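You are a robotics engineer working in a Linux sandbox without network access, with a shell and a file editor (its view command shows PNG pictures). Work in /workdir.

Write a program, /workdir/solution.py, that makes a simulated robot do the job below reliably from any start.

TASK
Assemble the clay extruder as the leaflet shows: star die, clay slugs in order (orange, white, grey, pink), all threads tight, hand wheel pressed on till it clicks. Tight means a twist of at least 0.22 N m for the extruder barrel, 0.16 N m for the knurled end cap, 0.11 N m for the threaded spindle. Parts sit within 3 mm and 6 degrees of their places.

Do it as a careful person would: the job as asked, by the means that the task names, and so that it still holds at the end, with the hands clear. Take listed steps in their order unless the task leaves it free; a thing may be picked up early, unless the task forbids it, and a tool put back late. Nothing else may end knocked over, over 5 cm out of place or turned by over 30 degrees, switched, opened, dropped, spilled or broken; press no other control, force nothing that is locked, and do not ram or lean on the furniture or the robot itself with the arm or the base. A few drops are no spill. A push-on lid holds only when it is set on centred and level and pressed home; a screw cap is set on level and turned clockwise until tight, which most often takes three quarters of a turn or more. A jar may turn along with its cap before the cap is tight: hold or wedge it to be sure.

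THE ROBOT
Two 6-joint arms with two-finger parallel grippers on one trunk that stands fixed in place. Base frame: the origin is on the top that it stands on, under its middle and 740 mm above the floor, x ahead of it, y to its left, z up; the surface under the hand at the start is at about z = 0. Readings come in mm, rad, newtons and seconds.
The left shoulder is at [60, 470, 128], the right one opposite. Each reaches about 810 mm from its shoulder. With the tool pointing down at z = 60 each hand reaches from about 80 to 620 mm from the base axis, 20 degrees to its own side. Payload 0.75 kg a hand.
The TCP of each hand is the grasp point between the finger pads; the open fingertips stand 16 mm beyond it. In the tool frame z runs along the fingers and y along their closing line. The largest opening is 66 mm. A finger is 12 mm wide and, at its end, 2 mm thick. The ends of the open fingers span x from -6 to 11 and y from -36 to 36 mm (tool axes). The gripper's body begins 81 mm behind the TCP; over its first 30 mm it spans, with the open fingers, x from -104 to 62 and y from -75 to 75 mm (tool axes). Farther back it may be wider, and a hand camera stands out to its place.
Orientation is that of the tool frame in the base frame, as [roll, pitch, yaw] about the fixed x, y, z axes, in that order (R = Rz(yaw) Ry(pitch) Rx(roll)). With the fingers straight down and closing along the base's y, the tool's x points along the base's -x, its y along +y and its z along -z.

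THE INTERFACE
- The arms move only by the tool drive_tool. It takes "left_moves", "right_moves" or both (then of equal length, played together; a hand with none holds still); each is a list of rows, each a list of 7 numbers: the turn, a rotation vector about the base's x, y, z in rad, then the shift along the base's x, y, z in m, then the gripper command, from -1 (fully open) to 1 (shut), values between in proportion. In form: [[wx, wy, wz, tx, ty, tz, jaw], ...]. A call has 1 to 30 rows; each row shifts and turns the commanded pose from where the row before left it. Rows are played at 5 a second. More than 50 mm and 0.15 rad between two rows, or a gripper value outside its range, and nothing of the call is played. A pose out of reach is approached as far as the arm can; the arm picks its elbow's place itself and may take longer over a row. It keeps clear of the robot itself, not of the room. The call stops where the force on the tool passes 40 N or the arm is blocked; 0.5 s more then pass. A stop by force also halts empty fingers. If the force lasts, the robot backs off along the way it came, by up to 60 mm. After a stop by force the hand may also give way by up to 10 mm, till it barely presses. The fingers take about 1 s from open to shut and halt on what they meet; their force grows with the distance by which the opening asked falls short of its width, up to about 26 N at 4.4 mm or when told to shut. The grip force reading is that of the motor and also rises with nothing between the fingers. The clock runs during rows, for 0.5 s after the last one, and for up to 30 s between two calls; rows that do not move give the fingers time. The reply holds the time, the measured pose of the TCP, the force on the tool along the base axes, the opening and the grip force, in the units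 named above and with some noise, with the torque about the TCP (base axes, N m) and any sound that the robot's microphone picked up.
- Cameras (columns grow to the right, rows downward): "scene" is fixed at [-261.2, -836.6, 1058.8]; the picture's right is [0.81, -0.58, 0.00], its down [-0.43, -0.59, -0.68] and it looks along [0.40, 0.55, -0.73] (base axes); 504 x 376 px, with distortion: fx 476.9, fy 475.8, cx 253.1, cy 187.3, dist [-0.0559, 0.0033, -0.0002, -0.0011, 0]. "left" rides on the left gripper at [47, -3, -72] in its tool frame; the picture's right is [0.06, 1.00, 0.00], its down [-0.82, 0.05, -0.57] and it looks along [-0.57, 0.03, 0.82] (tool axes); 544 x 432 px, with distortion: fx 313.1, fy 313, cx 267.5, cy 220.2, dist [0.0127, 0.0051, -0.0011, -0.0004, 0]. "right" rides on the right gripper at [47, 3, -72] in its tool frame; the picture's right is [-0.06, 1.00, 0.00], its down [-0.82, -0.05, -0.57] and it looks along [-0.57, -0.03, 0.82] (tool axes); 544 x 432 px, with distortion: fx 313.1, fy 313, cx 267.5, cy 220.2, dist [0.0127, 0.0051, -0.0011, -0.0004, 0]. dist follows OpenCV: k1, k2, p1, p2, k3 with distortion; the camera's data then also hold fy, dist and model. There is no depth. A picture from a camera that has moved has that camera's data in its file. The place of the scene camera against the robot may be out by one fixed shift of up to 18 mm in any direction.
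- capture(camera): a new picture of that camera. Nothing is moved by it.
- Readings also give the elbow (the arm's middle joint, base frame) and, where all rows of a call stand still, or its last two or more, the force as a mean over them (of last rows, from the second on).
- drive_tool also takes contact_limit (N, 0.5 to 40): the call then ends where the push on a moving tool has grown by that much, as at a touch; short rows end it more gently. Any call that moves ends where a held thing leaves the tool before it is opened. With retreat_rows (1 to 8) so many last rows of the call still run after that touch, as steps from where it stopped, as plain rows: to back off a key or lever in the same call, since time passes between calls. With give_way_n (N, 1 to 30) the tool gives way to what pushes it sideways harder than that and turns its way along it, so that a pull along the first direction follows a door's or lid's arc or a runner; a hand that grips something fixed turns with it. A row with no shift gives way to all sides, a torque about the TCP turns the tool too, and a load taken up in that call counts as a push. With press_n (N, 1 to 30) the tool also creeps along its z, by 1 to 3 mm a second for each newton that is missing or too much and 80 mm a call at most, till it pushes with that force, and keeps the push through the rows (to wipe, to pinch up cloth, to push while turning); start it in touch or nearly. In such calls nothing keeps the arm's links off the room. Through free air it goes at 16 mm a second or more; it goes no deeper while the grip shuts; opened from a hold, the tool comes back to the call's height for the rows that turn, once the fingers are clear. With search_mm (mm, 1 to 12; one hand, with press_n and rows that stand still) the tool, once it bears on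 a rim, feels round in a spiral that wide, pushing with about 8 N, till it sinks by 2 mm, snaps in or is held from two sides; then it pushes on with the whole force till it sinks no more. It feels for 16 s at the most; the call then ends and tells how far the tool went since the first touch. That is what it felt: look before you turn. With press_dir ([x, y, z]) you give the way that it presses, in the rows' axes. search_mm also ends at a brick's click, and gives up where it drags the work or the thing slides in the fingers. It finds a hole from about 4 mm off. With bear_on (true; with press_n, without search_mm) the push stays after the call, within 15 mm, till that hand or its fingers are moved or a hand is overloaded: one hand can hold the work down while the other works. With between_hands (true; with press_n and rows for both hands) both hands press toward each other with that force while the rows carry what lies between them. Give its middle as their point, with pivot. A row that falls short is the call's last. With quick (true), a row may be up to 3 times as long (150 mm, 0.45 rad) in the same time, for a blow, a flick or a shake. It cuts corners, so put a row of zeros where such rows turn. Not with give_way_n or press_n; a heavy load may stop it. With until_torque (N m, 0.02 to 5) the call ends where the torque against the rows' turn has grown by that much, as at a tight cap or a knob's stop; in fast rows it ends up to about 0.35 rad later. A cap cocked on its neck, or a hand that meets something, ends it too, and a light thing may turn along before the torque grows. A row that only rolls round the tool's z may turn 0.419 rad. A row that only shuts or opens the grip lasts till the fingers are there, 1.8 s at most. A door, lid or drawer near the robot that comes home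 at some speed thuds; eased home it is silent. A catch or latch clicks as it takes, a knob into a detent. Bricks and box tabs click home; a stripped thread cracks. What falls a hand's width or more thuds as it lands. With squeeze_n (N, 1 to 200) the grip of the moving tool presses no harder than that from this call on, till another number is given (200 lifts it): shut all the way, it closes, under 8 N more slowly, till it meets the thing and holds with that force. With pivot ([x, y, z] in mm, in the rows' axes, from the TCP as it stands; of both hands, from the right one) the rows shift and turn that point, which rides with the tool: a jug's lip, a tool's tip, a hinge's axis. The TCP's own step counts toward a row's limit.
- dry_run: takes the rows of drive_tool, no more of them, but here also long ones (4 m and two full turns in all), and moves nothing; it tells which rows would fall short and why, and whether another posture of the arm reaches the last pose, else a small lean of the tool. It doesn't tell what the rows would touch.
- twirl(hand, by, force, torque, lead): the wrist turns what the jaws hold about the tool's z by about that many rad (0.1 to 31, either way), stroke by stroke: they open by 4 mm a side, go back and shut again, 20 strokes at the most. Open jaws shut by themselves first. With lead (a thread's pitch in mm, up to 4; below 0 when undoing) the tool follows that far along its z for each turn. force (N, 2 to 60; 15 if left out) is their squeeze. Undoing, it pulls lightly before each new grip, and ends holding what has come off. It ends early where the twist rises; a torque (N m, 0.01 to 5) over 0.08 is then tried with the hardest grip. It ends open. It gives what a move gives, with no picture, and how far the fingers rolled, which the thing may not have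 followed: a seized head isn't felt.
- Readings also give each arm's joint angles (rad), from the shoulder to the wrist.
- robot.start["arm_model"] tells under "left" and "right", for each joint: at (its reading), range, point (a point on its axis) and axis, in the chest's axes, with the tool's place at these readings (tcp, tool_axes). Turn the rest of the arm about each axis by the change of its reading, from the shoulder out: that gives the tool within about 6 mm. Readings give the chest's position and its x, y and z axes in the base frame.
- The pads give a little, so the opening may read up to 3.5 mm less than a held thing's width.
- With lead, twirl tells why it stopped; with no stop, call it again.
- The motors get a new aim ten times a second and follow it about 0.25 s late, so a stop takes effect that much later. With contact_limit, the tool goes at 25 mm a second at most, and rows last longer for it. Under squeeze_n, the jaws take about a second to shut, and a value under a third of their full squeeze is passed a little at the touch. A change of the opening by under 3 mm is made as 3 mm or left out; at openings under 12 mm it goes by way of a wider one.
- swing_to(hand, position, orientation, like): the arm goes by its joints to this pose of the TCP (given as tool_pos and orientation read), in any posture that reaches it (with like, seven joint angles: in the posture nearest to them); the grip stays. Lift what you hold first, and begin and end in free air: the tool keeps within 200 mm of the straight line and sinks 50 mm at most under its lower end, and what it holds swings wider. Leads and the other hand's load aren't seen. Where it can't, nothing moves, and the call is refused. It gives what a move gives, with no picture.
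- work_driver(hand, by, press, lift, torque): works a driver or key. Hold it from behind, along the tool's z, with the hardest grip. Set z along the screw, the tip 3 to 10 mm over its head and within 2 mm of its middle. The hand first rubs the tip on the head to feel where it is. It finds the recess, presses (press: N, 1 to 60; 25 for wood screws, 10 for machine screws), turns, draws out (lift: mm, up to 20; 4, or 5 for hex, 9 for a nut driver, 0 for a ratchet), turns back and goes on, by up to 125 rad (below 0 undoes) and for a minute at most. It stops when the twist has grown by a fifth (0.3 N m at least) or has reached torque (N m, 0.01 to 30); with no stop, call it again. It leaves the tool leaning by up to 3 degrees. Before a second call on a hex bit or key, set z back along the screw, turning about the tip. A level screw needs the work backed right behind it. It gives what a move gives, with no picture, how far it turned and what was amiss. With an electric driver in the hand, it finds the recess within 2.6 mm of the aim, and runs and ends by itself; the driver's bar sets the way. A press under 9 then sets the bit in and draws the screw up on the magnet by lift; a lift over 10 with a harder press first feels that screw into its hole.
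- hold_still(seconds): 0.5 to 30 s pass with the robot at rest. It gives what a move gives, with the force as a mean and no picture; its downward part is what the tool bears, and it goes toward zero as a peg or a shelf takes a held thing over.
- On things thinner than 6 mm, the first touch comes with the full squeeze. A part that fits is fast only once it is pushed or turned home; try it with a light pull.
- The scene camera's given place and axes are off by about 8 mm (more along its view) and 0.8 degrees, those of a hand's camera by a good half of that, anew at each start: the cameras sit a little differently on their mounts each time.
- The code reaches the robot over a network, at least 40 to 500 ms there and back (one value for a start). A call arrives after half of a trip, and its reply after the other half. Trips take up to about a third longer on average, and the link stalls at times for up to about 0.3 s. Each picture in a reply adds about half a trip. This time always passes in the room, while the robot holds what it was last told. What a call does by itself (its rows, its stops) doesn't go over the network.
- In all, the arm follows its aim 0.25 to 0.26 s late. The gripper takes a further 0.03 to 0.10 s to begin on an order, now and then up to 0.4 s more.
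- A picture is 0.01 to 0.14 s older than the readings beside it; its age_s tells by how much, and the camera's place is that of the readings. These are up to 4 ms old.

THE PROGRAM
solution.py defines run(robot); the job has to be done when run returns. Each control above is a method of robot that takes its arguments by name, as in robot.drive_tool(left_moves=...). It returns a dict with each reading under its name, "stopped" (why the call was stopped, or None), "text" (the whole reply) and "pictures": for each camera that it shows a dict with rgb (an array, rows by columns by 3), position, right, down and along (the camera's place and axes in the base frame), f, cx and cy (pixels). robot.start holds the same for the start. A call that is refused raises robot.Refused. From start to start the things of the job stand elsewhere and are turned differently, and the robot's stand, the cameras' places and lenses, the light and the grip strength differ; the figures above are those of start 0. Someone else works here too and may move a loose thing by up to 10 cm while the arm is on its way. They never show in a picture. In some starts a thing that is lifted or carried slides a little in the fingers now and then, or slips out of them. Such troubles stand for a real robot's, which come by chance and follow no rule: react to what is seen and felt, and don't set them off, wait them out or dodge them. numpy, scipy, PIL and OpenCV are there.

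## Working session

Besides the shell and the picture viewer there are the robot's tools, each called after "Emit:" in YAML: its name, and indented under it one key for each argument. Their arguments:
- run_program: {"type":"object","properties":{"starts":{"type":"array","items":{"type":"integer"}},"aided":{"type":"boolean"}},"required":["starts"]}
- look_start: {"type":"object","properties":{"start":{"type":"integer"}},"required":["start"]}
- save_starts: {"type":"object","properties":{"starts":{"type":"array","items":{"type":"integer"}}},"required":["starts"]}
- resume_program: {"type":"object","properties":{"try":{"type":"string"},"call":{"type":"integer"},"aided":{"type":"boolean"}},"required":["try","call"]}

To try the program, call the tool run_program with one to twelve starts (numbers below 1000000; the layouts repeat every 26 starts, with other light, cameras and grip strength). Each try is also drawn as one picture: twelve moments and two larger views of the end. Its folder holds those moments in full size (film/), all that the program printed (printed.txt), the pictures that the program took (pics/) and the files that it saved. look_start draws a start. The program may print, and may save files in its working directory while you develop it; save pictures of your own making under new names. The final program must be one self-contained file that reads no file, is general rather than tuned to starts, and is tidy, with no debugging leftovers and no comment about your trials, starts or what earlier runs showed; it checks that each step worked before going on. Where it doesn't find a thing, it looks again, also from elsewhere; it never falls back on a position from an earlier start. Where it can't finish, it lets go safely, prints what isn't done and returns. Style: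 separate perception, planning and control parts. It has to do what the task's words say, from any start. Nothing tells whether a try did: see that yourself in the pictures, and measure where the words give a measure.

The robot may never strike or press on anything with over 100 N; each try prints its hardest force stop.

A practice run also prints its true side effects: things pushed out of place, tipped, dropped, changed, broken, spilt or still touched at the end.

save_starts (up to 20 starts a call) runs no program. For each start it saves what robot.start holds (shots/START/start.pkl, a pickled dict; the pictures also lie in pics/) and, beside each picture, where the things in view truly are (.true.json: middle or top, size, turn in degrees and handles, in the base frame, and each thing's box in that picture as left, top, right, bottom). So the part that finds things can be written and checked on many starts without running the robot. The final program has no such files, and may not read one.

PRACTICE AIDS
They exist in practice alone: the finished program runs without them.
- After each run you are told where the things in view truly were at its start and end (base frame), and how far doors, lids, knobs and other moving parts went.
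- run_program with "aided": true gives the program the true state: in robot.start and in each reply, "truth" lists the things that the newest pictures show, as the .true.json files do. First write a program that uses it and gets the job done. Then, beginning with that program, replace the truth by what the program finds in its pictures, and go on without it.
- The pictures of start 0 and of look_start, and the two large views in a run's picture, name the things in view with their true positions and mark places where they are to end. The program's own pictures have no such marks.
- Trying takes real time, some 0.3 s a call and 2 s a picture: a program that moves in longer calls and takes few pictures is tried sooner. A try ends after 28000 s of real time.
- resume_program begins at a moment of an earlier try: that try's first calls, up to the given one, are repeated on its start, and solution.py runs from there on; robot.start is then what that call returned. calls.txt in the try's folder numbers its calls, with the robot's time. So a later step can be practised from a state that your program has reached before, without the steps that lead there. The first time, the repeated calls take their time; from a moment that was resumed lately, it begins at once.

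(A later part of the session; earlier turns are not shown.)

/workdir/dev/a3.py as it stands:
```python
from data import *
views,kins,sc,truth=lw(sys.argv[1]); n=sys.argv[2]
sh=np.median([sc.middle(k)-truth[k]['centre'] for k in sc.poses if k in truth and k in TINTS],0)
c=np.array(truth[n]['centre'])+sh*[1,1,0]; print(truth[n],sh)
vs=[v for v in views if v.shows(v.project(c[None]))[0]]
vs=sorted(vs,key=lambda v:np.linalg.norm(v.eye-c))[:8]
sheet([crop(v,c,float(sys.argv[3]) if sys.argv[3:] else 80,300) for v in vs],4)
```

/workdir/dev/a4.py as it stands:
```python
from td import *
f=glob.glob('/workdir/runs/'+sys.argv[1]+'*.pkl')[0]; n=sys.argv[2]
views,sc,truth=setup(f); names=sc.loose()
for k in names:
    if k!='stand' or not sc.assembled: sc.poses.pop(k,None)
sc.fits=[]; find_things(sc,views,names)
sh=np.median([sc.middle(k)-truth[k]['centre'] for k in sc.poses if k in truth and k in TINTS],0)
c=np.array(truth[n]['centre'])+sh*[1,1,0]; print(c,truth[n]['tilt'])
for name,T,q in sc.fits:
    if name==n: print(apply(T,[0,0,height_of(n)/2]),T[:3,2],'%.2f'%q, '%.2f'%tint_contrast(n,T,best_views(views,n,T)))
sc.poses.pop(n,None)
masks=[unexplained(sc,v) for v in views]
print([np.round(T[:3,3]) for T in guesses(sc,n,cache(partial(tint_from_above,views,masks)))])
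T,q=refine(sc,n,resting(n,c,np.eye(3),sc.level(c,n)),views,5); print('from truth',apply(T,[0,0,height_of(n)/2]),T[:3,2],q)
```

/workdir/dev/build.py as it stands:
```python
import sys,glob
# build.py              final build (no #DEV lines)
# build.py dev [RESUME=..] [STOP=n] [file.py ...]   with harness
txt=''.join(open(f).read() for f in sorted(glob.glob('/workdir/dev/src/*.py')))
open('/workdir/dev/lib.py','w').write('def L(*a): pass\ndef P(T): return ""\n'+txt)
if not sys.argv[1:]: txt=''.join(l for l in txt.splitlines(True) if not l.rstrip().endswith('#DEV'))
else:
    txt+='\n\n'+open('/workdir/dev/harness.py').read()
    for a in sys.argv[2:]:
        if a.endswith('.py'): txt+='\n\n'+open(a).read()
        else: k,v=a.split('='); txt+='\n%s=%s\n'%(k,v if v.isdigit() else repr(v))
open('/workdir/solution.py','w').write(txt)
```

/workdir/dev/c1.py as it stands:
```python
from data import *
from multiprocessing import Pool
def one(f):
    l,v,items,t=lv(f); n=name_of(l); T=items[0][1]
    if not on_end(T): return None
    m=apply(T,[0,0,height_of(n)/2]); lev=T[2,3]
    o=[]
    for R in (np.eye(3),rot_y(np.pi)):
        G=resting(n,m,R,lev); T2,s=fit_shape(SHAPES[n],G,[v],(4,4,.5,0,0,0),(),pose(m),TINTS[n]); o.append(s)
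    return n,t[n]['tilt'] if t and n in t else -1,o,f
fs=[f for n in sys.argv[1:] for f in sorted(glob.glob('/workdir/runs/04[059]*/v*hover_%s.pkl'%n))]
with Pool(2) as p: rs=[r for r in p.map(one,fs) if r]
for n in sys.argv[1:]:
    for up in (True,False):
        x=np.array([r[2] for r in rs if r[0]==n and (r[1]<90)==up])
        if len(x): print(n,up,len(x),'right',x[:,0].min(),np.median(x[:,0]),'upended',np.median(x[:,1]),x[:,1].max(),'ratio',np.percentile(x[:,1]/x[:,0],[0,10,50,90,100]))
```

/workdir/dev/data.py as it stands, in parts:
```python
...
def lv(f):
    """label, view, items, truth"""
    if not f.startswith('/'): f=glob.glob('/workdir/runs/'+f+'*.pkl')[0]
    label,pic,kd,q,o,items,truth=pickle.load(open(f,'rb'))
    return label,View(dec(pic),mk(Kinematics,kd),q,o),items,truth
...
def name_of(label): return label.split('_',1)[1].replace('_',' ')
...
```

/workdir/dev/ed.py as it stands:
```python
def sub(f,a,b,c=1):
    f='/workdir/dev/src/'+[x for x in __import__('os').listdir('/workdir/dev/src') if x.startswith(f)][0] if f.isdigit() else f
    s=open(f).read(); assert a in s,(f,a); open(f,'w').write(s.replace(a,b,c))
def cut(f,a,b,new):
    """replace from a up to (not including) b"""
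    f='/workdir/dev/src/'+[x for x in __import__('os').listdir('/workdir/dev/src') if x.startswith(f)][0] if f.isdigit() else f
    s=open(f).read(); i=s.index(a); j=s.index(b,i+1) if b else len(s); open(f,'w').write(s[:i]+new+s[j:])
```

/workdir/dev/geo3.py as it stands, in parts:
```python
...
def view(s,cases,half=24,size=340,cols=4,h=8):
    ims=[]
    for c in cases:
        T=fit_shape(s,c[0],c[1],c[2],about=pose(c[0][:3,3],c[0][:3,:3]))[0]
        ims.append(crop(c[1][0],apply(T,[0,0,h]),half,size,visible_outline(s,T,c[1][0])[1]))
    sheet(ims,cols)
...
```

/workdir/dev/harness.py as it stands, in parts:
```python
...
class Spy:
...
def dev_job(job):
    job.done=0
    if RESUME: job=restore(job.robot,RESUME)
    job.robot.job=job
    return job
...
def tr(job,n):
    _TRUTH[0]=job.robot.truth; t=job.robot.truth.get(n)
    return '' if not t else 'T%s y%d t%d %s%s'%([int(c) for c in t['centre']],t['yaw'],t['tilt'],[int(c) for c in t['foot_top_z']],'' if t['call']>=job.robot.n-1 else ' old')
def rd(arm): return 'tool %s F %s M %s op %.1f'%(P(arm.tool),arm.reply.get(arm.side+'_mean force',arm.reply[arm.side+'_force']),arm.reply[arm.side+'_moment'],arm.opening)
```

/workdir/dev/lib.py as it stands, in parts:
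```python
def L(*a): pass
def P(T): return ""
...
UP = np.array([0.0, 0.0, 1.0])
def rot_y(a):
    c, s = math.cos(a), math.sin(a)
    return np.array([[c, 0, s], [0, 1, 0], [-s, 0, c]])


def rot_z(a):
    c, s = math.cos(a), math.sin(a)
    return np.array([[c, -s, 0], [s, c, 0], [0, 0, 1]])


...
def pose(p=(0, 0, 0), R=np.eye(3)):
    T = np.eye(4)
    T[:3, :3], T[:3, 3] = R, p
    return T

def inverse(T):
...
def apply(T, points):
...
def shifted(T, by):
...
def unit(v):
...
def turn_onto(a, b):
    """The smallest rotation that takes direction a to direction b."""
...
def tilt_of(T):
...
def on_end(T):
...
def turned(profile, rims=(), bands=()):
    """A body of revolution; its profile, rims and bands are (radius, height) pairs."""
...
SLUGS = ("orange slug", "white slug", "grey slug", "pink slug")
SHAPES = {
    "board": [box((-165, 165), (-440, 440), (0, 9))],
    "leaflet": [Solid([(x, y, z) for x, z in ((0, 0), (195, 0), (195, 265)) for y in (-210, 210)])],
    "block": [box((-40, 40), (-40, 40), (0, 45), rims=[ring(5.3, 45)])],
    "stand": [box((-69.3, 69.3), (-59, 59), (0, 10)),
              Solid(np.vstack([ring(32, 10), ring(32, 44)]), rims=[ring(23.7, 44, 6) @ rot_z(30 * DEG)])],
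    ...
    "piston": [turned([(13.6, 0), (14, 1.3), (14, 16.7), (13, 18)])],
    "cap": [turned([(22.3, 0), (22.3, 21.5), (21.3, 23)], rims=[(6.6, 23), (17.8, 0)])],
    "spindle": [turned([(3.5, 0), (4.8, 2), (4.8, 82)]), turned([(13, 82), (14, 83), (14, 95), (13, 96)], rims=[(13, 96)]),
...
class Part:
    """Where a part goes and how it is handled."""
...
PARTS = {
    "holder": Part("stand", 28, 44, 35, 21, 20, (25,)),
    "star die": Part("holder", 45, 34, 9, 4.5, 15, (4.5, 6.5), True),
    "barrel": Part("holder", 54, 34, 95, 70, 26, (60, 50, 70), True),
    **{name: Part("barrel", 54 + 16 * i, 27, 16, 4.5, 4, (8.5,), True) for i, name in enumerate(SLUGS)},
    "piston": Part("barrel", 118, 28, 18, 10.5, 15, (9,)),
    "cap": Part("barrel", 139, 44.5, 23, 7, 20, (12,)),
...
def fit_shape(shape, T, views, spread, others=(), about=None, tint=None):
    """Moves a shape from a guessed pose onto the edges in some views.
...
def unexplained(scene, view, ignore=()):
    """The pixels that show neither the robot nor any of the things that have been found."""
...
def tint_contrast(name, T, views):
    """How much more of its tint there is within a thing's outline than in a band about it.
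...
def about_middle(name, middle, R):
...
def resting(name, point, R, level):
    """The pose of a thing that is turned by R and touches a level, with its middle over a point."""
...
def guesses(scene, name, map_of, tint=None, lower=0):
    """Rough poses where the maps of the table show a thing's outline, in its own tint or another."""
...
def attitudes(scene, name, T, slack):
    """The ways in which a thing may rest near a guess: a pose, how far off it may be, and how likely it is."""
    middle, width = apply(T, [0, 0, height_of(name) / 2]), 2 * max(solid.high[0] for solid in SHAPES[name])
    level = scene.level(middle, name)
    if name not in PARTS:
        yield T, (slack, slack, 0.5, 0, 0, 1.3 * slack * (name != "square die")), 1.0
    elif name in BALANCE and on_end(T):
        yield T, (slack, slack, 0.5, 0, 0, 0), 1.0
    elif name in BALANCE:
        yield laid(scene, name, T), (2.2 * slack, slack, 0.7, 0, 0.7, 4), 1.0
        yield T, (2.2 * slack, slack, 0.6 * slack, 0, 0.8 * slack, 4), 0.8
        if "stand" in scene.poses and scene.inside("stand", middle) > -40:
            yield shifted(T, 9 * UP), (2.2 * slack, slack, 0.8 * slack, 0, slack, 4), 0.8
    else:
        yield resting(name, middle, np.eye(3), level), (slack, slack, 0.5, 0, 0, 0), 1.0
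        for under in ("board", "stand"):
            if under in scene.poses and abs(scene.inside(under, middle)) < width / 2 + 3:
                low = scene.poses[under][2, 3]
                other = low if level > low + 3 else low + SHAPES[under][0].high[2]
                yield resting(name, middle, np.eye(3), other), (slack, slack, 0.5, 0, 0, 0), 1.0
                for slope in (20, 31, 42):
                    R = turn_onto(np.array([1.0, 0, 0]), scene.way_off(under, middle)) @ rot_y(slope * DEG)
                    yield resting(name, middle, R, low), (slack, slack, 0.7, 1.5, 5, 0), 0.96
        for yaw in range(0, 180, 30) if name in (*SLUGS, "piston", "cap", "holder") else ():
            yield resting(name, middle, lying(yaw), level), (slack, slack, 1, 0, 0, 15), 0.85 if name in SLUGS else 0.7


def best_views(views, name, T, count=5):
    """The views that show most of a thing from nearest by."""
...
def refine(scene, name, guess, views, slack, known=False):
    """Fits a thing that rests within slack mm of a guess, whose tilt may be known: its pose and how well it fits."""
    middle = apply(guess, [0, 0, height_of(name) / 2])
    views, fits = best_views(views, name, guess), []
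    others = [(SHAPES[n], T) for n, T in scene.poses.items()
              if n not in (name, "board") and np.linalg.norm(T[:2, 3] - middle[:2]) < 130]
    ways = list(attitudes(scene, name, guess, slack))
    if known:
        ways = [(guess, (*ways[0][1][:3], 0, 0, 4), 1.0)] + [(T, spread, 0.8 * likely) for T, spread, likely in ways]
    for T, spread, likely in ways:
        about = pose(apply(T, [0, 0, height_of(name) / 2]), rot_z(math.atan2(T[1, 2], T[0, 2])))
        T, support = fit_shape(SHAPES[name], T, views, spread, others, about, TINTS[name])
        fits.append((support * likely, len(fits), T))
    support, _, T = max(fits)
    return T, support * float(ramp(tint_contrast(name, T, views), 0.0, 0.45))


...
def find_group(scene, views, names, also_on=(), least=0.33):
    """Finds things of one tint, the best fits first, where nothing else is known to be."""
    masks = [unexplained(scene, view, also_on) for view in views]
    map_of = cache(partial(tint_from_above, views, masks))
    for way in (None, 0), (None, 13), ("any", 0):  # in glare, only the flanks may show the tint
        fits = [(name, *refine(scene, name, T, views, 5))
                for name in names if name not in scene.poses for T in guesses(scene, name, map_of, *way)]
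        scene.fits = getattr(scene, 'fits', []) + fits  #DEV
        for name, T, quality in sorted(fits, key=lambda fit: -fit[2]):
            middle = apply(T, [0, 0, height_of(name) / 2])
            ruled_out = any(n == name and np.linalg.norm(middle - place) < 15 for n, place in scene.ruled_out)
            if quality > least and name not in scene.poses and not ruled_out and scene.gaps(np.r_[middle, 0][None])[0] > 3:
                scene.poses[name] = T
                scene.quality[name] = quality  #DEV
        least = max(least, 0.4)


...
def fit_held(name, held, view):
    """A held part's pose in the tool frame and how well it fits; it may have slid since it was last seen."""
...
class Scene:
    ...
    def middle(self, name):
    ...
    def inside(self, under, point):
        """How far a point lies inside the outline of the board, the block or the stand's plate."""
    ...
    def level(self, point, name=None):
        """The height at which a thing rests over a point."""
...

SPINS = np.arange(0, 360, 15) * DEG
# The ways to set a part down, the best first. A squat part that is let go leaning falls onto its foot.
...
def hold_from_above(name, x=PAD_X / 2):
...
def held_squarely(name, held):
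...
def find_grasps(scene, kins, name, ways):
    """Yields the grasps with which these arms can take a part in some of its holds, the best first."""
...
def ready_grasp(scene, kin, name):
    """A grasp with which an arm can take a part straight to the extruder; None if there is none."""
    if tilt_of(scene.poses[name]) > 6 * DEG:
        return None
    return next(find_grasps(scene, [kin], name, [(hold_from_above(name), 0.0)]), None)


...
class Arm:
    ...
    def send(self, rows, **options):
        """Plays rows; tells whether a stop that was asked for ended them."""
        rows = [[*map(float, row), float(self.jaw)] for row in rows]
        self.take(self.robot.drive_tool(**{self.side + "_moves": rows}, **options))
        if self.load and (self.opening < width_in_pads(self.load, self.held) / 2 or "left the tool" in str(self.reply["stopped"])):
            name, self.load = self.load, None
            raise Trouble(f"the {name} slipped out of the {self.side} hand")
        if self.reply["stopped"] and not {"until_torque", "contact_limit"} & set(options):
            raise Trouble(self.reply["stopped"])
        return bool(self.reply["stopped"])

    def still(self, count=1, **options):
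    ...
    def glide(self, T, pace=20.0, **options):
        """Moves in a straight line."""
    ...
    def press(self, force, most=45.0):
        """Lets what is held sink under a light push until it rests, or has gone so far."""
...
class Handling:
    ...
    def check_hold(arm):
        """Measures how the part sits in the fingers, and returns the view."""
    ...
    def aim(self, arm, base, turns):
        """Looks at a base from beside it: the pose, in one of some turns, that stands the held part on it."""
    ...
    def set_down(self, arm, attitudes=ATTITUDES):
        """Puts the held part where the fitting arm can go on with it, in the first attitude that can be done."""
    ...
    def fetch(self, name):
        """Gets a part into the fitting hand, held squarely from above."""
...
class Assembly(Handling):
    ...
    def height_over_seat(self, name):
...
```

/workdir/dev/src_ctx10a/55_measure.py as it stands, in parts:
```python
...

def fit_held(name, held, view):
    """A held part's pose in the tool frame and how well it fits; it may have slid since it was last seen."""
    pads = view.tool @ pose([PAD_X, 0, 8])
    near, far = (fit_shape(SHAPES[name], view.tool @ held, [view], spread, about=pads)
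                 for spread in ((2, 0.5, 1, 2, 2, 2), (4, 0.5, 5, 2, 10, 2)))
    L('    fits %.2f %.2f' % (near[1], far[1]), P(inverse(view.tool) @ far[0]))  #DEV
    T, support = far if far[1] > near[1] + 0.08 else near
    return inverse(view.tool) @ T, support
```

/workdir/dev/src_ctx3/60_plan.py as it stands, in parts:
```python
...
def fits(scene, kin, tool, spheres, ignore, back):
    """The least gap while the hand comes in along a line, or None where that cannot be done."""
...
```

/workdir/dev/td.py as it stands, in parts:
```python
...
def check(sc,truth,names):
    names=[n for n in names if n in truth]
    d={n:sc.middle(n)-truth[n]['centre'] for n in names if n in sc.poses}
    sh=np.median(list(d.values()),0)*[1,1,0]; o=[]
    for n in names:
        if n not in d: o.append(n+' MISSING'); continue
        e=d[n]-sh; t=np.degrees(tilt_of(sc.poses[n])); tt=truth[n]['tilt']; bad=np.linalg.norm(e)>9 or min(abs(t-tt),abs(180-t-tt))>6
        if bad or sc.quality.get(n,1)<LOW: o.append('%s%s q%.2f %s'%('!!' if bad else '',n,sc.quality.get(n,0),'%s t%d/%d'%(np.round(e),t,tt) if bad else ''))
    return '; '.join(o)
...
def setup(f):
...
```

```bash
cd /workdir/dev; python3 - <<'E'
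from ed import *
sub('30','rims=[(6.6, 23), (17.8, 0)])]','rims=[(6.6, 23), (6.6, 10), (17.8, 0)])]')
sub('30','"star die": Part("holder", 45, 34, 9, 4.5,','"star die": Part("holder", 45, 34, 9, 4.8,')
sub('30','10.5, 15, (9,)),','10.0, 15, (9,), True),')
sub('60','''    return next(find_grasps(scene, [kin], name, [(hold_from_above(name), 0.0)]), None)''','''    return next(find_grasps(scene, [kin], name, [(shifted(hold_from_above(name), SINKING * UP), 0.0)]), None)''')
sub('60','''SPINS = np.arange''','''SINKING = 1.0  # a part ends so much deeper in the fingers than they were aimed
SPINS = np.arange''')
cut('50','''        if "stand" in scene.poses and scene.inside("stand", middle) > -40:''','''    else:
        yield resting(name, middle, np.eye(3), level)''','''        if "stand" in scene.poses and scene.inside("stand", middle) > -40:  # it may be propped up on the stand
            yield shifted(T, 9 * UP), (2.2 * slack, slack, 0.8 * slack, 0, slack, 4), 0.8
            inwards = unit(T[:3, 2] * [1, 1, 0]) * np.sign(T[:2, 2] @ (scene.middle("stand") - middle)[:2])
            for slope, way in itertools.product((0.35, 0.6, 0.9), (1, -1) if name == "spindle" else (1,)):
                R = turn_onto(UP, way * (inwards + slope * UP))
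                yield resting(name, middle, R, scene.level(middle - 40 * inwards, name)), (2.2 * slack, slack, slack, 0, 5, 6), 0.8
''')
sub('50','''        yield resting(name, middle, np.eye(3), level), (slack, slack, 0.5, 0, 0, 0), 1.0
''','''        yield resting(name, middle, np.eye(3), level), (slack, slack, 0.5, 0, 0, 0), 1.0
        if not PARTS[name].either_way_up:
            yield resting(name, middle, rot_y(np.pi), level), (slack, slack, 0.5, 0, 0, 0), 1.0
''')
sub('50','''        for yaw in range(0, 180, 30) if name in (*SLUGS, "piston", "cap", "holder") else ():
''','''        for yaw in range(0, 180 if name in (*SLUGS, "piston") else 360 * (name in ("cap", "holder")), 30):
''')
sub('50','''    for way in (None, 0), (None, 13), ("any", 0):  # in glare, only the flanks may show the tint
''','''    for way in (None, 0), (None, 13), ("any", 0), (None, -30):  # only its flanks may show the tint, or it may lie high
''')
sub('50','''[(T, spread, 0.8 * likely) for T, spread, likely in ways]''','''[
            (T, spread, likely * (0.95 if T[:3, 2] @ guess[:3, 2] < -0.99 else 0.8)) for T, spread, likely in ways]''')
cut('55','''    near, far = (fit_shape''','''    return inverse(view.tool) @ T, support''','''    fits = [fit_shape(SHAPES[name], view.tool @ held, [view], spread, about=pads)
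            for spread in ((0.4,) * 6, (2, 0.5, 1, 2, 2, 2), (4, 0.5, 5, 2, 10, 2))]
    L('    fits %.2f %.2f %.2f' % tuple(f[1] for f in fits), P(inverse(view.tool) @ fits[2][0]))  #DEV
    T, support = fits[np.argmax([support for _, support in fits] - np.array([0, 0.03 * seen_before, 0.08 + 0.03 * seen_before]))]
''')
E
python3 build.py dev >/dev/null; sed -i 's/^def fit_held(name, held, view):/def fit_held(name, held, view, seen_before=True):/' src/55_measure.py; python3 build.py dev >/dev/null; python3 c1.py cap; python3 td.py 049_start29/w040 049_start29/w041 049_start29/w042 049_start41/w081 049_start41/w089 049_start41/w102
```

```text
cap True 44 right 0.705744839395536 0.7873534375814202 upended 0.4926426943898412 0.5781480426368267 ratio [0.53 0.56 0.63 0.69 0.73]
cap False 5 right 0.6696965747665585 0.6835577404568797 upended 0.6678716145004332 0.6787315550824875 ratio [0.93 0.95 0.97 1.   1.01]
049_29/w040_recover 31s barrel MISSING [0.29] c8
049_29/w041 36s barrel MISSING [0.42] c32
049_29/w042 30s barrel MISSING [0.39] c7
049_41/w081_recover 4s  [0.16] c4
049_41/w089_recover 5s  [0.16] c48
049_41/w102_recover 5s  [0.16] c0
```

```bash
cd /workdir/dev; python3 - <<'E'
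from data import *
fs=sorted(glob.glob('/workdir/runs/049_start41/v*hover_cap.pkl'))[1:]
V=[lv(f) for f in fs]; n='cap'
def sc(shape):
    o=[]
    for l,v,items,t in V:
        T=items[0][1]; m=apply(T,[0,0,11.5]); G=resting(n,m,rot_y(np.pi),T[2,3]); o.append(fit_shape(shape,G,[v],(4,4,.5,0,0,0),(),pose(m),'blue')[1])
    return np.round(o,2)
for r in (17,17.5,18,18.5): print('rim',r,sc([turned([(22.3,0),(22.3,21.5),(21.3,23)],rims=[(r,0)])]))
for r,z in itertools.product((5,5.5,6),(9,10,11,12.5)): print('hole',r,z,sc([turned([(22.3,0),(22.3,21.5),(21.3,23)],rims=[(17.8,0),(r,z)])]))
E
python3 a3.py 049_start29/w040 barrel 90
```

```text
rim 17 [0.72 0.77 0.75 0.78 0.78]
rim 17.5 [0.7  0.76 0.76 0.77 0.77]
rim 18 [0.74 0.77 0.76 0.78 0.77]
rim 18.5 [0.81 0.87 0.87 0.87 0.88]
hole 5 9 [0.72 0.77 0.76 0.78 0.77]
hole 5 10 [0.73 0.77 0.77 0.79 0.77]
hole 5 11 [0.71 0.77 0.76 0.78 0.77]
hole 5 12.5 [0.68 0.75 0.74 0.75 0.74]
hole 5.5 9 [0.7  0.75 0.75 0.76 0.75]
hole 5.5 10 [0.7  0.76 0.75 0.77 0.76]
hole 5.5 11 [0.69 0.76 0.75 0.77 0.75]
hole 5.5 12.5 [0.67 0.74 0.73 0.74 0.73]
hole 6 9 [0.64 0.69 0.69 0.7  0.69]
hole 6 10 [0.64 0.69 0.69 0.7  0.69]
hole 6 11 [0.65 0.7  0.7  0.71 0.7 ]
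hole 6 12.5 [0.67 0.72 0.72 0.73 0.72]
{'name': 'extruder barrel', 'centre': [281.0, -197.0, 68.0], 'size': [34.0, 34.0, 95.0], 'yaw': 20.0, 'tilt': 50, 'foot_top_z': [21.0, 114.0], 'call': 252} [-1.52 -1.96 -0.22]
```

View /workdir/out/a.png

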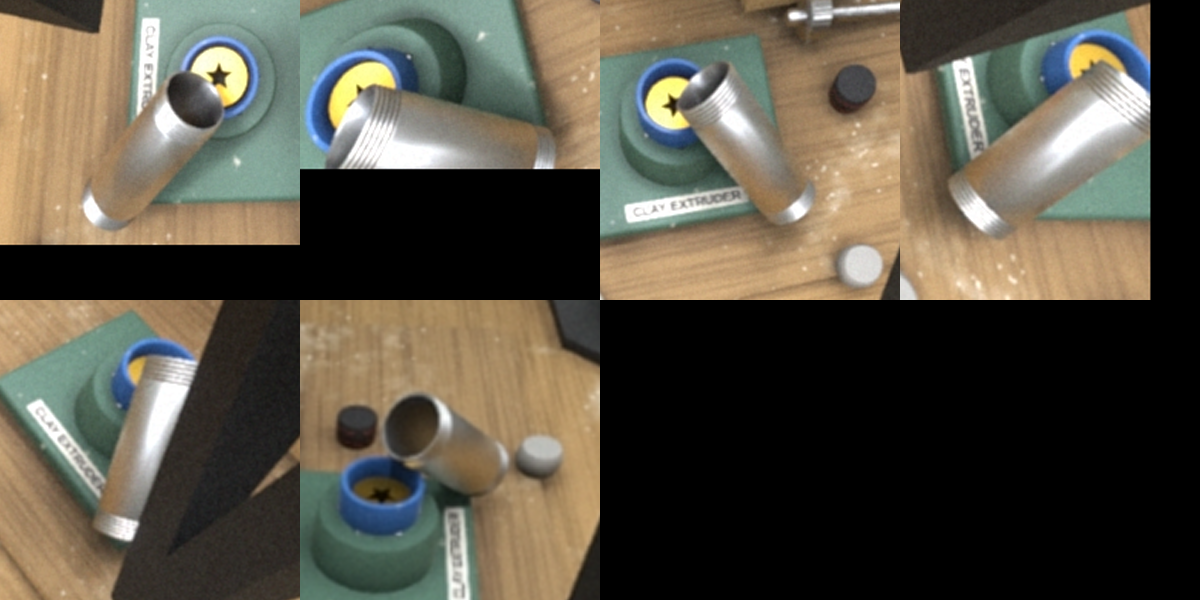

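```bash
cd /workdir/dev; python3 - <<'E'
from data import *
fs=sorted(glob.glob('/workdir/runs/049_start41/v*hover_cap.pkl'))[1:]
V=[lv(f) for f in fs]; n='cap'
def sc(shape):
    o=[]
    for l,v,items,t in V:
        T=items[0][1]; m=apply(T,[0,0,11.5]); G=resting(n,m,rot_y(np.pi),T[2,3]); o.append(fit_shape(shape,G,[v],(4,4,.5,0,0,0),(),pose(m),'blue')[1])
    return np.round(o,2)
for r in (18.5,18.8,19.1,19.4): print('rim',r,sc([turned([(22.3,0),(22.3,21.5),(21.3,23)],rims=[(r,0)])]))
E
python3 a4.py 049_start29/w040 barrel
```

```text
rim 18.5 [0.81 0.87 0.87 0.87 0.88]
rim 18.8 [0.85 0.97 0.97 0.98 0.98]
rim 19.1 [0.81 0.97 0.97 0.98 0.98]
rim 19.4 [0.66 0.78 0.78 0.81 0.8 ]
[ 278.94 -199.66   68.  ] 50
[ 374.65 -317.6    26.08] [0.3  0.95 0.  ] 0.09 0.24
[ 372.06 -282.25   31.34] [-0.39  0.92  0.11] 0.06 0.18
[ 651.79 -423.36   17.15] [-0.99  0.14  0.  ] 0.05 0.17
[124.81 -69.67  16.85] [ 0.82  0.57 -0.  ] 0.06 0.24
[ 610.64 -342.17   16.96] [ 1.  0. -0.] 0.00 0.00
[ 363.42 -392.52   26.06] [-0.12  0.99  0.  ] 0.05 0.16
[547.16 471.46  47.58] [0. 0. 1.] 0.09 0.69
[ 563.84 -248.77   47.56] [0. 0. 1.] 0.03 0.12
[ 311.53 -173.26   66.35] [0. 0. 1.] 0.05 0.21
[592.11 461.96  47.44] [0. 0. 1.] 0.03 0.15
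[ 563.84 -426.81   47.5 ] [0. 0. 1.] 0.08 0.28
[ 581.83 -371.04   47.54] [0. 0. 1.] 0.06 0.22
[ 390.35 -320.51   25.98] [0.07 1.   0.  ] 0.10 0.12
[123.06 -73.69  17.26] [0.75 0.66 0.  ] 0.06 0.22
[ 383.56 -278.37   26.09] [-0.16  0.99 -0.  ] 0.07 0.20
[ 365.76 -392.14   25.94] [-0.17  0.99  0.  ] 0.05 0.17
[ 389.43 -331.96   26.51] [ 0.13  0.99 -0.  ] 0.06 0.10
[ 645.33 -343.89   17.17] [ 1.    0.02 -0.  ] 0.02 0.08
[ 300.54 -193.19   66.23] [0. 0. 1.] 0.00 -0.03
[556.23 468.64  47.53] [0. 0. 1.] 0.08 0.38
[618.06 460.72  47.55] [0. 0. 1.] 0.11 0.43
[ 578.21 -426.89   47.61] [0. 0. 1.] 0.04 0.15
[ 591.82 -338.41   47.54] [0. 0. 1.] 0.02 0.06
[ 590.39 -368.95   47.55] [0. 0. 1.] 0.06 0.23
[ 659.48 -436.06   20.32] [-0.9   0.43  0.03] 0.07 0.25
[624.92 494.6   13.41] [-0.07  0.99  0.09] 0.00 -0.01
[648.28 470.59  17.25] [-0.87  0.5  -0.  ] 0.00 -0.02
[ 374.65 -317.6    26.08] [0.3  0.95 0.  ] 0.09 0.24
[ 644.91 -346.07   17.16] [1.   0.08 0.  ] 0.02 0.08
[ 383.91 -283.17   31.78] [-0.16  0.98  0.11] 0.08 0.16
[ 271.49 -500.33   47.51] [0. 0. 1.] 0.05 0.17
[ 628.87 -275.22   47.55] [0. 0. 1.] 0.00 -0.06
[ 572.09 -242.88   47.48] [0. 0. 1.] 0.03 0.13
[561.73 472.27  47.54] [0. 0. 1.] 0.04 0.15
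[628.39 372.33  47.62] [0. 0. 1.] 0.00 -0.02
[639.8  271.74  47.55] [0. 0. 1.] 0.00 -0.05
[ 662.73 -435.55   18.83] [-0.93  0.36  0.01] 0.07 0.27
[ 470.25 -523.68   17.1 ] [0.98 0.21 0.  ] 0.00 -0.05
[ 646.54 -343.28   17.14] [ 1. -0. -0.] 0.02 0.08
[ 360.32 -318.36   25.63] [0.05 1.   0.  ] 0.05 0.10
[ 275.68 -207.16   61.2 ] [0.63 0.46 0.63] 0.20 0.44
[ 607.74 -379.99   17.05] [ 0.31  0.95 -0.  ] 0.00 -0.01
[ 547.39 -195.04   47.52] [0. 0. 1.] 0.08 0.23
[525.31 210.62  56.52] [0. 0. 1.] 0.00 -0.00
[563.54 242.58  47.57] [0. 0. 1.] 0.00 -0.01
[538.37 251.28  56.73] [0. 0. 1.] 0.00 -0.01
[ 541.7  -215.62   47.47] [0. 0. 1.] 0.00 -0.04
[ 402.39 -289.84  100.55] [0. 0. 1.] 0.00 -0.07
[ 278.75 -144.08   35.59] [0.04 1.   0.  ] 0.13 0.24
[ 651.79 -423.36   17.15] [-0.99  0.14  0.  ] 0.05 0.17
[124.81 -69.67  16.85] [ 0.82  0.57 -0.  ] 0.06 0.24
[ 610.64 -342.17   16.96] [ 1.  0. -0.] 0.00 0.00
[ 636.82 -387.6    17.01] [ 0.29  0.96 -0.  ] 0.01 0.02
[ 630.91 -443.98   16.96] [-0.07  1.   -0.  ] 0.02 0.04
[547.16 471.46  47.58] [0. 0. 1.] 0.09 0.69
[ 563.84 -248.77   47.56] [0. 0. 1.] 0.03 0.12
[592.11 461.96  47.44] [0. 0. 1.] 0.03 0.15
[ 311.56 -170.45   66.56] [0. 0. 1.] 0.06 0.19
[ 563.84 -426.81   47.5 ] [0. 0. 1.] 0.08 0.28
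[ 581.83 -371.04   47.54] [0. 0. 1.] 0.06 0.22
[ 274.32 -171.75   32.71] [ 0.19  0.98 -0.09] 0.10 0.29
[123.06 -73.69  17.26] [0.75 0.66 0.  ] 0.06 0.22
[ 645.33 -343.89   17.17] [ 1.    0.02 -0.  ] 0.02 0.08
[ 335.55 -207.95   36.05] [0.93 0.37 0.  ] 0.02 0.10
[ 449.07 -541.97   17.09] [-0.02  1.    0.  ] 0.03 0.13
[ 366.33 -391.83   25.91] [-0.32  0.95 -0.  ] 0.03 0.13
[556.23 468.64  47.53] [0. 0. 1.] 0.08 0.38
[618.06 460.72  47.55] [0. 0. 1.] 0.11 0.43
[ 578.21 -426.89   47.61] [0. 0. 1.] 0.04 0.15
[ 302.35 -178.45   66.52] [0. 0. 1.] 0.07 0.21
[ 591.82 -338.41   47.54] [0. 0. 1.] 0.02 0.06
[ 590.39 -368.95   47.55] [0. 0. 1.] 0.06 0.23
[ 330.32 -225.02   36.  ] [ 1.   -0.04 -0.  ] 0.04 0.09
[ 360.41 -192.68   36.  ] [ 0.    1.   -0.01] 0.04 0.11
[ 363.36 -145.75   36.13] [ 0.07  1.   -0.  ] 0.02 0.07
[ 280.62 -144.28   30.32] [0.   0.99 0.11] 0.12 0.22
[ 659.48 -436.06   20.32] [-0.9   0.43  0.03] 0.07 0.25
[ 339.38 -114.45   28.6 ] [-1.    0.05 -0.04] 0.05 0.11
[ 271.49 -500.33   47.51] [0. 0. 1.] 0.05 0.17
[ 628.87 -275.22   47.55] [0. 0. 1.] 0.00 -0.06
[ 572.09 -242.88   47.48] [0. 0. 1.] 0.03 0.13
[561.73 472.27  47.54] [0. 0. 1.] 0.04 0.15
[628.39 372.33  47.62] [0. 0. 1.] 0.00 -0.02
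[639.8  271.74  47.55] [0. 0. 1.] 0.00 -0.05
[ 662.73 -435.55   18.83] [-0.93  0.36  0.01] 0.07 0.27
[ 284.37 -205.92   35.74] [0.85 0.53 0.  ] 0.20 0.26
[ 470.25 -523.68   17.1 ] [0.98 0.21 0.  ] 0.00 -0.05
[ 646.54 -343.28   17.14] [ 1. -0. -0.] 0.02 0.08
[ 268.9  -158.02   60.55] [ 0.2  -0.66  0.72] 0.07 0.15
[ 331.58 -214.77   36.14] [-1.    0.04 -0.  ] 0.02 0.07
[ 547.39 -195.04   47.52] [0. 0. 1.] 0.08 0.23
[525.31 210.62  56.52] [0. 0. 1.] 0.00 -0.00
[563.54 242.58  47.57] [0. 0. 1.] 0.00 -0.01
[538.37 251.28  56.73] [0. 0. 1.] 0.00 -0.01
[ 541.7  -215.62   47.47] [0. 0. 1.] 0.00 -0.04
[512.52 450.78  47.53] [0. 0. 1.] 0.00 -0.05
[array([ 689., -440.,   17.]), array([ 82., -90.,  17.]), array([ 580., -350.,   17.]), array([ 628., -428.,   17.]), array([ 632., -502.,   17.]), array([ 632., -500.,   17.]), array([540., 465.,   0.]), array([ 562., -240.,    0.]), array([ 308., -175.,   19.]), array([600., 460.,   0.]), array([ 560., -425.,    0.]), array([ 578., -372.,    0.])]
from truth [ 273.84 -206.62   66.41] [0. 0. 1.] 0.0
```

```bash
cd /workdir/dev; python3 - <<'E'
from ed import *
sub('30','rims=[(6.6, 23), (6.6, 10), (17.8, 0)])]','rims=[(6.6, 23), (18.95, 0)])]')
E
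python3 build.py dev >/dev/null; python3 - <<'E'
from td import *
n='barrel'
for w in ('w040','w041','w042'):
    f=glob.glob('/workdir/runs/049_start29/'+w+'*.pkl')[0]
    views,sc,truth=setup(f); sc.poses.pop(n,None); sc.assembled.pop(n,None)
    G=about_middle(n,[279,-199.6,68],turn_onto(UP,np.array([.56,.52,.64])))
    vs=best_views(views,n,G); others=[(SHAPES[k],T) for k,T in sc.poses.items() if k in ('stand','holder')]
    def fit(G,sp):
        about=pose(apply(G,[0,0,47.5]),rot_z(math.atan2(G[1,2],G[0,2])))
        T,s=fit_shape(SHAPES[n],G,vs,sp,others,about,'steel'); print(apply(T,[0,0,47.5]),T[:3,2],'%.2f %.2f'%(s,tint_contrast(n,T,vs))); return T
    T=fit(G,(11,5,5,0,5,6))
    G=about_middle(n,[275.7,-207.2,61.2],turn_onto(UP,np.array([.63,.46,.63])))
    T=fit(G,(11,5,5,0,5,6)); T=fit(T,(11,5,5,0,5,6))
    masks=[unexplained(sc,v,['stand']) for v in views]; mo=cache(partial(tint_from_above,views,masks))
    for lower in (0,-30,-45):
        print(lower,[(np.round(apply(T,[0,0,47.5])),np.round(T[:3,2],1)) for T in guesses(sc,n,mo,None,lower) if np.linalg.norm(apply(T,[0,0,47.5])[:2]-[279,-200])<40 and not on_end(T)])
E
```

```text
[ 279.5  -199.68   67.27] [0.56 0.53 0.64] 0.61 0.58
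[ 273.83 -204.94   60.92] [0.57 0.53 0.63] 0.33 0.45
[ 273.83 -204.94   60.92] [0.57 0.53 0.63] 0.34 0.45
0 [(array([ 270., -172.,   36.]), array([0.2, 1. , 0. ]))]
-30 [(array([ 275., -205.,   36.]), array([0.9, 0.5, 0. ])), (array([ 278., -170.,   36.]), array([-0.3,  1. ,  0. ]))]
-45 [(array([ 272., -200.,   36.]), array([0.9, 0.4, 0. ]))]
[ 279.5  -199.55   66.89] [0.56 0.53 0.64] 0.50 0.52
[ 273.58 -205.1    59.37] [0.55 0.52 0.66] 0.26 0.39
[ 273.6  -205.1    59.29] [0.55 0.52 0.66] 0.26 0.39
0 [(array([ 280., -165.,   36.]), array([-0.6,  0.8,  0. ]))]
-30 [(array([ 278., -180.,   36.]), array([-0.4,  0.9,  0. ]))]
-45 [(array([ 280., -188.,   36.]), array([-0.4,  0.9,  0. ])), (array([ 280., -210.,   36.]), array([0.7, 0.7, 0. ]))]
[ 279.39 -199.65   66.92] [0.57 0.53 0.63] 0.59 0.52
[ 273.54 -204.99   60.3 ] [0.57 0.53 0.63] 0.33 0.41
[ 273.49 -205.08   60.04] [0.56 0.53 0.64] 0.34 0.40
0 []
-30 [(array([ 275., -202.,   36.]), array([0.9, 0.5, 0. ])), (array([ 270., -178.,   36.]), array([-0.6,  0.8,  0. ]))]
-45 [(array([ 272., -202.,   36.]), array([0.9, 0.5, 0. ])), (array([ 268., -180.,   36.]), array([-0.8,  0.6,  0. ]))]
```

```bash
cd /workdir/dev; python3 - <<'E'
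from ed import *
cut('50','''            for slope, way in itertools.product((0.35''','''    else:
        yield resting(name, middle, np.eye(3), level)''','''            for slope, way, rise in itertools.product((0.35, 0.6, 0.9), (1, -1)[:1 + (name == "spindle")], (0, 10)):
                R = turn_onto(UP, way * (inwards + slope * UP))
                yield resting(name, middle, R, scene.poses["stand"][2, 3] + rise), (2 * slack, slack, 3, 0, 5, 6), 0.8
''')
sub('50','(None, -30):','(None, -40):')
E
python3 build.py dev >/dev/null; sed -i "s/bad=np.linalg.norm(e)>9 or min(abs(t-tt),abs(180-t-tt))>6/bad=np.linalg.norm(e)>9 or (min(abs(t-tt),abs(180-t-tt)) if n not in ('cap','holder','wheel') else abs(t-tt))>6/" td.py; python3 td.py 049_start29/w040 049_start29/w041 049_start29/w042 049_start29/w044 049_start41/w081 049_start41/w089 049_start41/w102 049_start41/w110; python3 c1.py cap
```

```text
049_29/w040_recover 44s barrel MISSING [0.29] c8
049_29/w041 47s barrel MISSING [0.42] c32
049_29/w042 43s barrel MISSING [0.39] c7
049_29/w044_recover 45s  [0.41] c26
049_41/w081_recover 5s  [0.16] c4
049_41/w089_recover 5s  [0.16] c48
049_41/w102_recover 6s  [0.16] c0
049_41/w110_recover 4s  [0.16] c27
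cap True 44 right 0.705744839395536 0.7873534375814202 upended 0.5530215125174693 0.6456181589038933 ratio [0.59 0.63 0.71 0.78 0.81]
cap False 5 right 0.6696965747665585 0.6835577404568797 upended 0.9895364237897105 0.9998836111439691 ratio [1.26 1.33 1.44 1.48 1.49]
```

```bash
cd /workdir/dev; python3 - <<'E'
from td import *
n='barrel'
for w in ('w040','w041','w042'):
    f=glob.glob('/workdir/runs/049_start29/'+w+'*.pkl')[0]
    views,sc,truth=setup(f); sc.poses.pop(n,None); sc.assembled.pop(n,None)
    masks=[unexplained(sc,v,['stand']) for v in views]; mo=cache(partial(tint_from_above,views,masks))
    for G in guesses(sc,n,mo,None,-40):
        m=apply(G,[0,0,47.5])
        if np.linalg.norm(m[:2]-[279,-200])<30 and not on_end(G):
            print(w,np.round(m),np.round(G[:3,2],1))
            vs=best_views(views,n,G); others=[(SHAPES[k],T) for k,T in sc.poses.items() if k in ('stand','holder')]
            for T,sp,lk in attitudes(sc,n,G,5):
                about=pose(apply(T,[0,0,47.5]),rot_z(math.atan2(T[1,2],T[0,2])))
                T2,s=fit_shape(SHAPES[n],T,vs,sp,others,about,'steel')
                if s>0.25: print('   ',np.round(apply(T,[0,0,47.5])),'->',apply(T2,[0,0,47.5]),T2[:3,2],'%.2f %.2f'%(s,tint_contrast(n,T2,vs)))
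E
```

```text
w040 [ 275. -200.   36.] [1.  0.3 0. ]
    [ 275. -200.   63.] -> [ 274.79 -196.33   66.64] [0.67 0.4  0.63] 0.29 0.45
w041 [ 278. -182.   36.] [-0.4  0.9  0. ]
w042 [ 278. -200.   36.] [0.9 0.5 0. ]
    [ 278. -200.   36.] -> [ 282.95 -206.35   37.92] [ 0.86  0.51 -0.01] 0.25 0.23
    [ 278. -200.   45.] -> [ 281.74 -202.74   41.51] [0.81 0.59 0.05] 0.26 0.27
    [ 278. -200.   40.] -> [ 286.68 -201.3    47.75] [0.74 0.55 0.38] 0.26 0.31
    [ 278. -200.   58.] -> [ 279.4  -199.62   66.85] [0.57 0.53 0.63] 0.58 0.52
    [ 278. -200.   53.] -> [ 277.04 -197.95   61.11] [0.56 0.42 0.71] 0.26 0.46
    [ 278. -200.   63.] -> [ 279.41 -199.62   66.86] [0.57 0.53 0.63] 0.58 0.52
w042 [ 268. -178.   36.] [-0.7  0.7  0. ]
```

```bash
cd /workdir/dev; python3 - <<'E'
from ed import *
sub('50','''unit(T[:3, 2] * [1, 1, 0]) * np.sign(T[:2, 2] @ (scene.middle("stand") - middle)[:2])''','''unit((scene.middle("stand") - middle) * [1, 1, 0])''')
sub('50','(2 * slack, slack, 3, 0, 5, 6), 0.8','(2 * slack, slack, 3, 0, 5, 9), 0.95')
E
python3 build.py dev >/dev/null; python3 td.py 049_start29/w040 049_start29/w041 049_start29/w042 049_start29/w044 049_start29/w045 049_start29/w046; cat harness.py | head -150
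```

```text
049_29/w040_recover 39s barrel MISSING [0.29] c8
049_29/w041 34s  [0.42] c32
049_29/w042 23s  [0.39] c7
049_29/w044_recover 43s  [0.41] c26
049_29/w045 25s  [0.37] c21
049_29/w046 17s  [0.4] c14
import pickle, os, sys, time, traceback
np.set_printoptions(precision=2,suppress=True,linewidth=250)
_LOG=open('log.txt','a')
RESUME=None; STOP=None
def L(*a): print(*a,file=_LOG,flush=True)
SHORT={'cast extruder stand':'stand','six-sided die holder':'holder','orange clay slug':'orange slug','white clay slug':'white slug','grey clay slug':'grey slug','pink clay slug':'pink slug','extruder piston':'piston','extruder barrel':'barrel','knurled end cap':'cap','threaded spindle':'spindle','hand wheel':'wheel','extruder ware board':'board','spindle block':'block','clay extruder leaflet':'leaflet'}
class Spy:
    def __init__(s,robot,n=0):
        s.r=robot; s.n=n; s.start=robot.start; s.Refused=robot.Refused; s.truth={}; s.note(robot.start); s.raw=open('raw.txt','a')
    def note(s,rep):
        t=rep.get('truth') or []
        for th in (t if isinstance(t,list) else t['things']):
            n=SHORT.get(th['name'],th['name']); old=s.truth.get(n); th['call']=s.n; s.truth[n]=th
            job=s.__dict__.get('job')
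            if old and job and n in job.scene.poses and n not in job.scene.assembled and np.linalg.norm(np.array(old['centre'])-th['centre'])>4 and np.linalg.norm(job.scene.middle(n)-th['centre'])>14:
                L('  TRUTH MOVED',n,old['centre'],old['tilt'],'->',th['centre'],th['tilt'],'calls',old['call'],s.n)
    def __getattr__(s,k):
        if k.startswith('__'): raise AttributeError(k)
        f=getattr(s.r,k)
        def g(**kw):
            rep=f(**kw); s.n+=1; s.note(rep); s.last=rep
            opts={a:b for a,b in kw.items() if not a.endswith('_moves')}
            print('#',s.n,k,opts,[(a,len(b)) for a,b in kw.items() if a.endswith('_moves')],file=s.raw); print(rep.get('text'),file=s.raw,flush=True)
            if rep.get('stopped') and 'torque grew' not in rep['stopped']: L('  #%d'%s.n,k,opts,'STOPPED',rep['stopped'])
            if rep.get('heard'): L('  #%d'%s.n,'HEARD',rep['heard'])
            return rep
        return g
def save(job,label):
    d=dict(job.__dict__); d['robot']=None; d['fitter']=job.fitter.side; d['scene']=job.scene.__dict__
    d['arms']={s:a.__dict__|{'kin':a.kin.__dict__,'robot':None,'reply':{k:v for k,v in a.reply.items() if k!='pictures'}} for s,a in job.arms.items()}
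    pickle.dump((job.robot.n,d,job.robot.truth),open(label+'.ck','wb'))
    L('CHECKPOINT',label,'call',job.robot.n,'t',job.fitter.reply.get('time_s'),'cpu %.0f'%time.process_time(),time.strftime('%X'))
def restore(robot,path):
    n,d,truth=pickle.load(open('/workdir/runs/'+path+'.ck','rb')); robot.n=n; robot.truth=truth
    def mk(c,dd): o=c.__new__(c); o.__dict__.update(dd); return o
    job=mk(Assembly,d); job.robot=robot; job.scene=mk(Scene,d['scene'])
    if isinstance(job.scene.ends_known,set): job.scene.ends_known={}
    job.arms={s:mk(Arm,a) for s,a in d['arms'].items()}; job.fitter=job.arms[d['fitter']]
    for a in job.arms.values(): a.kin=mk(Kinematics,a.kin); a.robot=robot
    return job
TRIES=5
def dev_job(job):
    job.done=0
    if RESUME: job=restore(job.robot,RESUME)
    job.robot.job=job
    return job
class Enough(BaseException): pass
def dev_done(job,words):
    job.done+=1; save(job,'s%02d'%job.done); L('DONE',words)
    if STOP and job.done>=STOP: job.attempt=lambda *a: False
def dev_end(job):
    L('END',{n:(t['centre'],t['tilt']) for n,t in job.robot.truth.items() if n in PARTS},'t',job.fitter.reply.get('time_s'))
def P(T): return '%s tilt %.1f yaw %.1f'%(np.round(T[:3,3],1),np.degrees(min(tilt_of(T),np.pi-tilt_of(T))),np.degrees(yaw_of(T)))
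_N=[0]
def pic_of(view): return dict(rgb=view.rgb,f=view.focal[0],fy=view.focal[1],cx=view.middle[0]+.5,cy=view.middle[1]+.5,dist=view.dist)
def show(view,items,label):
    _N[0]+=1; pic=pic_of(view); pic['rgb']=cv2.imencode('.png',view.rgb)[1]
    pickle.dump((label,pic,view.kin.__dict__,view.read_joints,view.opening,[(next((n for n in SHAPES if SHAPES[n] is s),None),T) for s,T in items],dict(_TRUTH[0])),open('v%03d_%s.pkl'%(_N[0],label.replace(' ','_')),'wb'))
_TRUTH=[{}]
def keep_views(job,views,label):
    _N[0]+=1; out=[]
    for v in views:
        pic=pic_of(v); pic['rgb']=cv2.imencode('.png',v.rgb)[1]; out.append((job.arm_of(v.kin).side,pic,v.read_joints,v.opening))
    start={k:v for k,v in job.robot.start.items() if k!='pictures'}
    pickle.dump((start,out,{s:a.kin.__dict__ for s,a in job.arms.items()},job.scene.__dict__,job.robot.truth),open('w%03d_%s.pkl'%(_N[0],label),'wb'))
def report(job,names):
    sc=job.scene; truth=job.robot.truth
    d={n:sc.middle(n)-truth[n]['centre'] for n in sc.poses if n in truth and n in TINTS and n!='leaflet'}
    sh=np.median(list(d.values()),0)*[1,1,0] if d else 0
    L('FOUND shift',sh,'; '.join('%s %s'%(n,'MISSING' if n not in sc.poses else 'q%.2f %s'%(sc.quality.get(n,0),'' if n in d and np.linalg.norm(d[n]-sh)<3.5 else '!!%s at %s'%(np.round(d[n]-sh) if n in d else '',np.round(sc.middle(n))))) for n in names))
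def tr(job,n):
    _TRUTH[0]=job.robot.truth; t=job.robot.truth.get(n)
    return '' if not t else 'T%s y%d t%d %s%s'%([int(c) for c in t['centre']],t['yaw'],t['tilt'],[int(c) for c in t['foot_top_z']],'' if t['call']>=job.robot.n-1 else ' old')
def rd(arm): return 'tool %s F %s M %s op %.1f'%(P(arm.tool),arm.reply.get(arm.side+'_mean force',arm.reply[arm.side+'_force']),arm.reply[arm.side+'_moment'],arm.opening)
```

```bash
cd /workdir/dev; python3 - <<'E'
from ed import *
sub('55','def fit_held(name, held, view, seen_before=True):','def fit_held(name, held, view):')
sub('55','''    T, support = fits[np.argmax([support for _, support in fits] - np.array([0, 0.03 * seen_before, 0.08 + 0.03 * seen_before]))]
''','''    T, support = fits[np.argmax([support - doubt for (_, support), doubt in zip(fits, (0, 0.03, 0.11))])]
''')
sub('70','''not {"until_torque", "contact_limit"} & set(options)''','''not {"until_torque", "search_mm"} & set(options)''')
E
grep -n contact_limit src/*; python3 build.py dev >/dev/null; python3 - <<'E'
from data import *
import lib
lib.L=lambda *a: None
for d in sorted(glob.glob('/workdir/runs/049_*')):
    fs=sorted(glob.glob(d+'/v*.pkl')); o=[]
    for i,f in enumerate(fs[:-1]):
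        if '_aim_' in f and '_held_' in fs[i+1] and any(k in f for k in ('barrel','cap','spindle','die')):
            l,v,it,t=lv(fs[i-1]); n=name_of(l); h0=inverse(v.tool)@it[0][1]
            l,v2,it2,t2=lv(fs[i+1]); h1=inverse(v2.tool)@it2[0][1]; h2,s=fit_held(n,h0,v2)
            o.append('%s %.1f>%.1f'%(n[:3],np.linalg.norm((h1-h0)[:2,3]),np.linalg.norm((h2-h0)[:2,3])))
    print(d[-2:],' '.join(o))
E
cat > q3.py <<'E'
def run(robot):
    robot=Spy(robot); job=dev_job(Assembly(robot)); arm=job.fitter; sc=job.scene; n='barrel'
    job.fetch(n)
    for e in ((0,0),(2.5,0),(0,2.5),(-3,0),(0,-3.5),(1.8,0)):
        place=job.aim(arm,'holder',[rot_z(s) for s in SPINS])
        if not held_squarely(n,arm.held):
            job.set_down(arm); job.fetch(n); place=job.aim(arm,'holder',[rot_z(s) for s in SPINS])
        tool=place@inverse(arm.held); p2=shifted(place,tool[:3,:3]@[*e,0])
        job.lower(arm,p2,2.0)
        def st(tag): L('==',e,tag,np.round(tool[:3,:3].T@(arm.carried-place)[:3,3]*[1,1,-1],1),'over %.1f'%job.height_over_seat(n),'tilt %.1f'%np.degrees(tilt_of(arm.carried)),rd(arm),tr(job,n),tr(job,'holder'),arm.reply['time_s'])
        arm.press(4); job.robot.capture(camera=arm.side); st('pressed')
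        arm.still(2,search_mm=4,press_n=4,press_dir=[0,0,-1]); L(arm.reply['text'][:400].split('time_s')[0]); job.robot.capture(camera=arm.side); st('searched')
        job.check_hold(arm); st('seen')
        arm.glide(shifted(arm.tool,25*UP))
E
python3 build.py dev RESUME=049_start29/s04 q3.py
```

```text
29 sta 0.0>0.1 bar 2.1>0.1
39 sta 0.3>0.1 bar 0.1>0.1 cap 0.1>0.1 spi 0.3>0.2 spi 0.2>0.1
40 sta 0.1>0.0 sta 0.1>0.0 sta 0.1>0.0 sta 0.1>0.0 sta 0.1>0.0 sta 0.2>0.0 bar 0.1>0.1 bar 0.0>0.0 cap 0.2>0.0 spi 0.1>0.1 spi 0.1>0.1
41 sta 0.2>0.1 bar 0.0>0.0 cap 0.0>0.0 cap 2.3>2.3 cap 0.2>0.1 cap 0.1>0.0 cap 0.0>0.0
42 sta 0.0>0.0 sta 0.1>0.0 bar 0.1>0.0 cap 0.3>0.0 spi 0.1>0.1 spi 0.2>0.1
43 sta 0.0>0.0 bar 0.1>0.1 bar 0.1>0.1 cap 0.1>0.1 spi 0.1>0.1 spi 0.0>0.0
45 sta 0.2>0.1 bar 0.2>0.2 bar 0.3>0.2 cap 0.4>0.2 spi 0.3>0.1 spi 0.2>0.1
48 sta 0.1>0.0 bar 0.1>0.0 bar 0.1>0.1 cap 0.2>0.1 spi 0.2>0.1 spi 0.3>0.2
49 sta 0.1>0.0 bar 0.0>0.0 bar 0.1>0.0 cap 0.1>0.1 spi 0.1>0.1 spi 0.2>0.1
50 sta 0.1>0.0 bar 0.1>0.1 bar 0.1>0.1 cap 0.0>0.0 spi 0.3>0.2 spi 0.3>0.2
51 sta 0.2>0.1 bar 0.2>0.2 cap 0.0>0.0 spi 0.2>0.1 spi 0.4>0.3
60 sta 0.1>0.0 bar 0.1>0.1 bar 1.5>1.4 cap 0.0>0.0 spi 0.1>0.1 spi 0.1>0.1
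```

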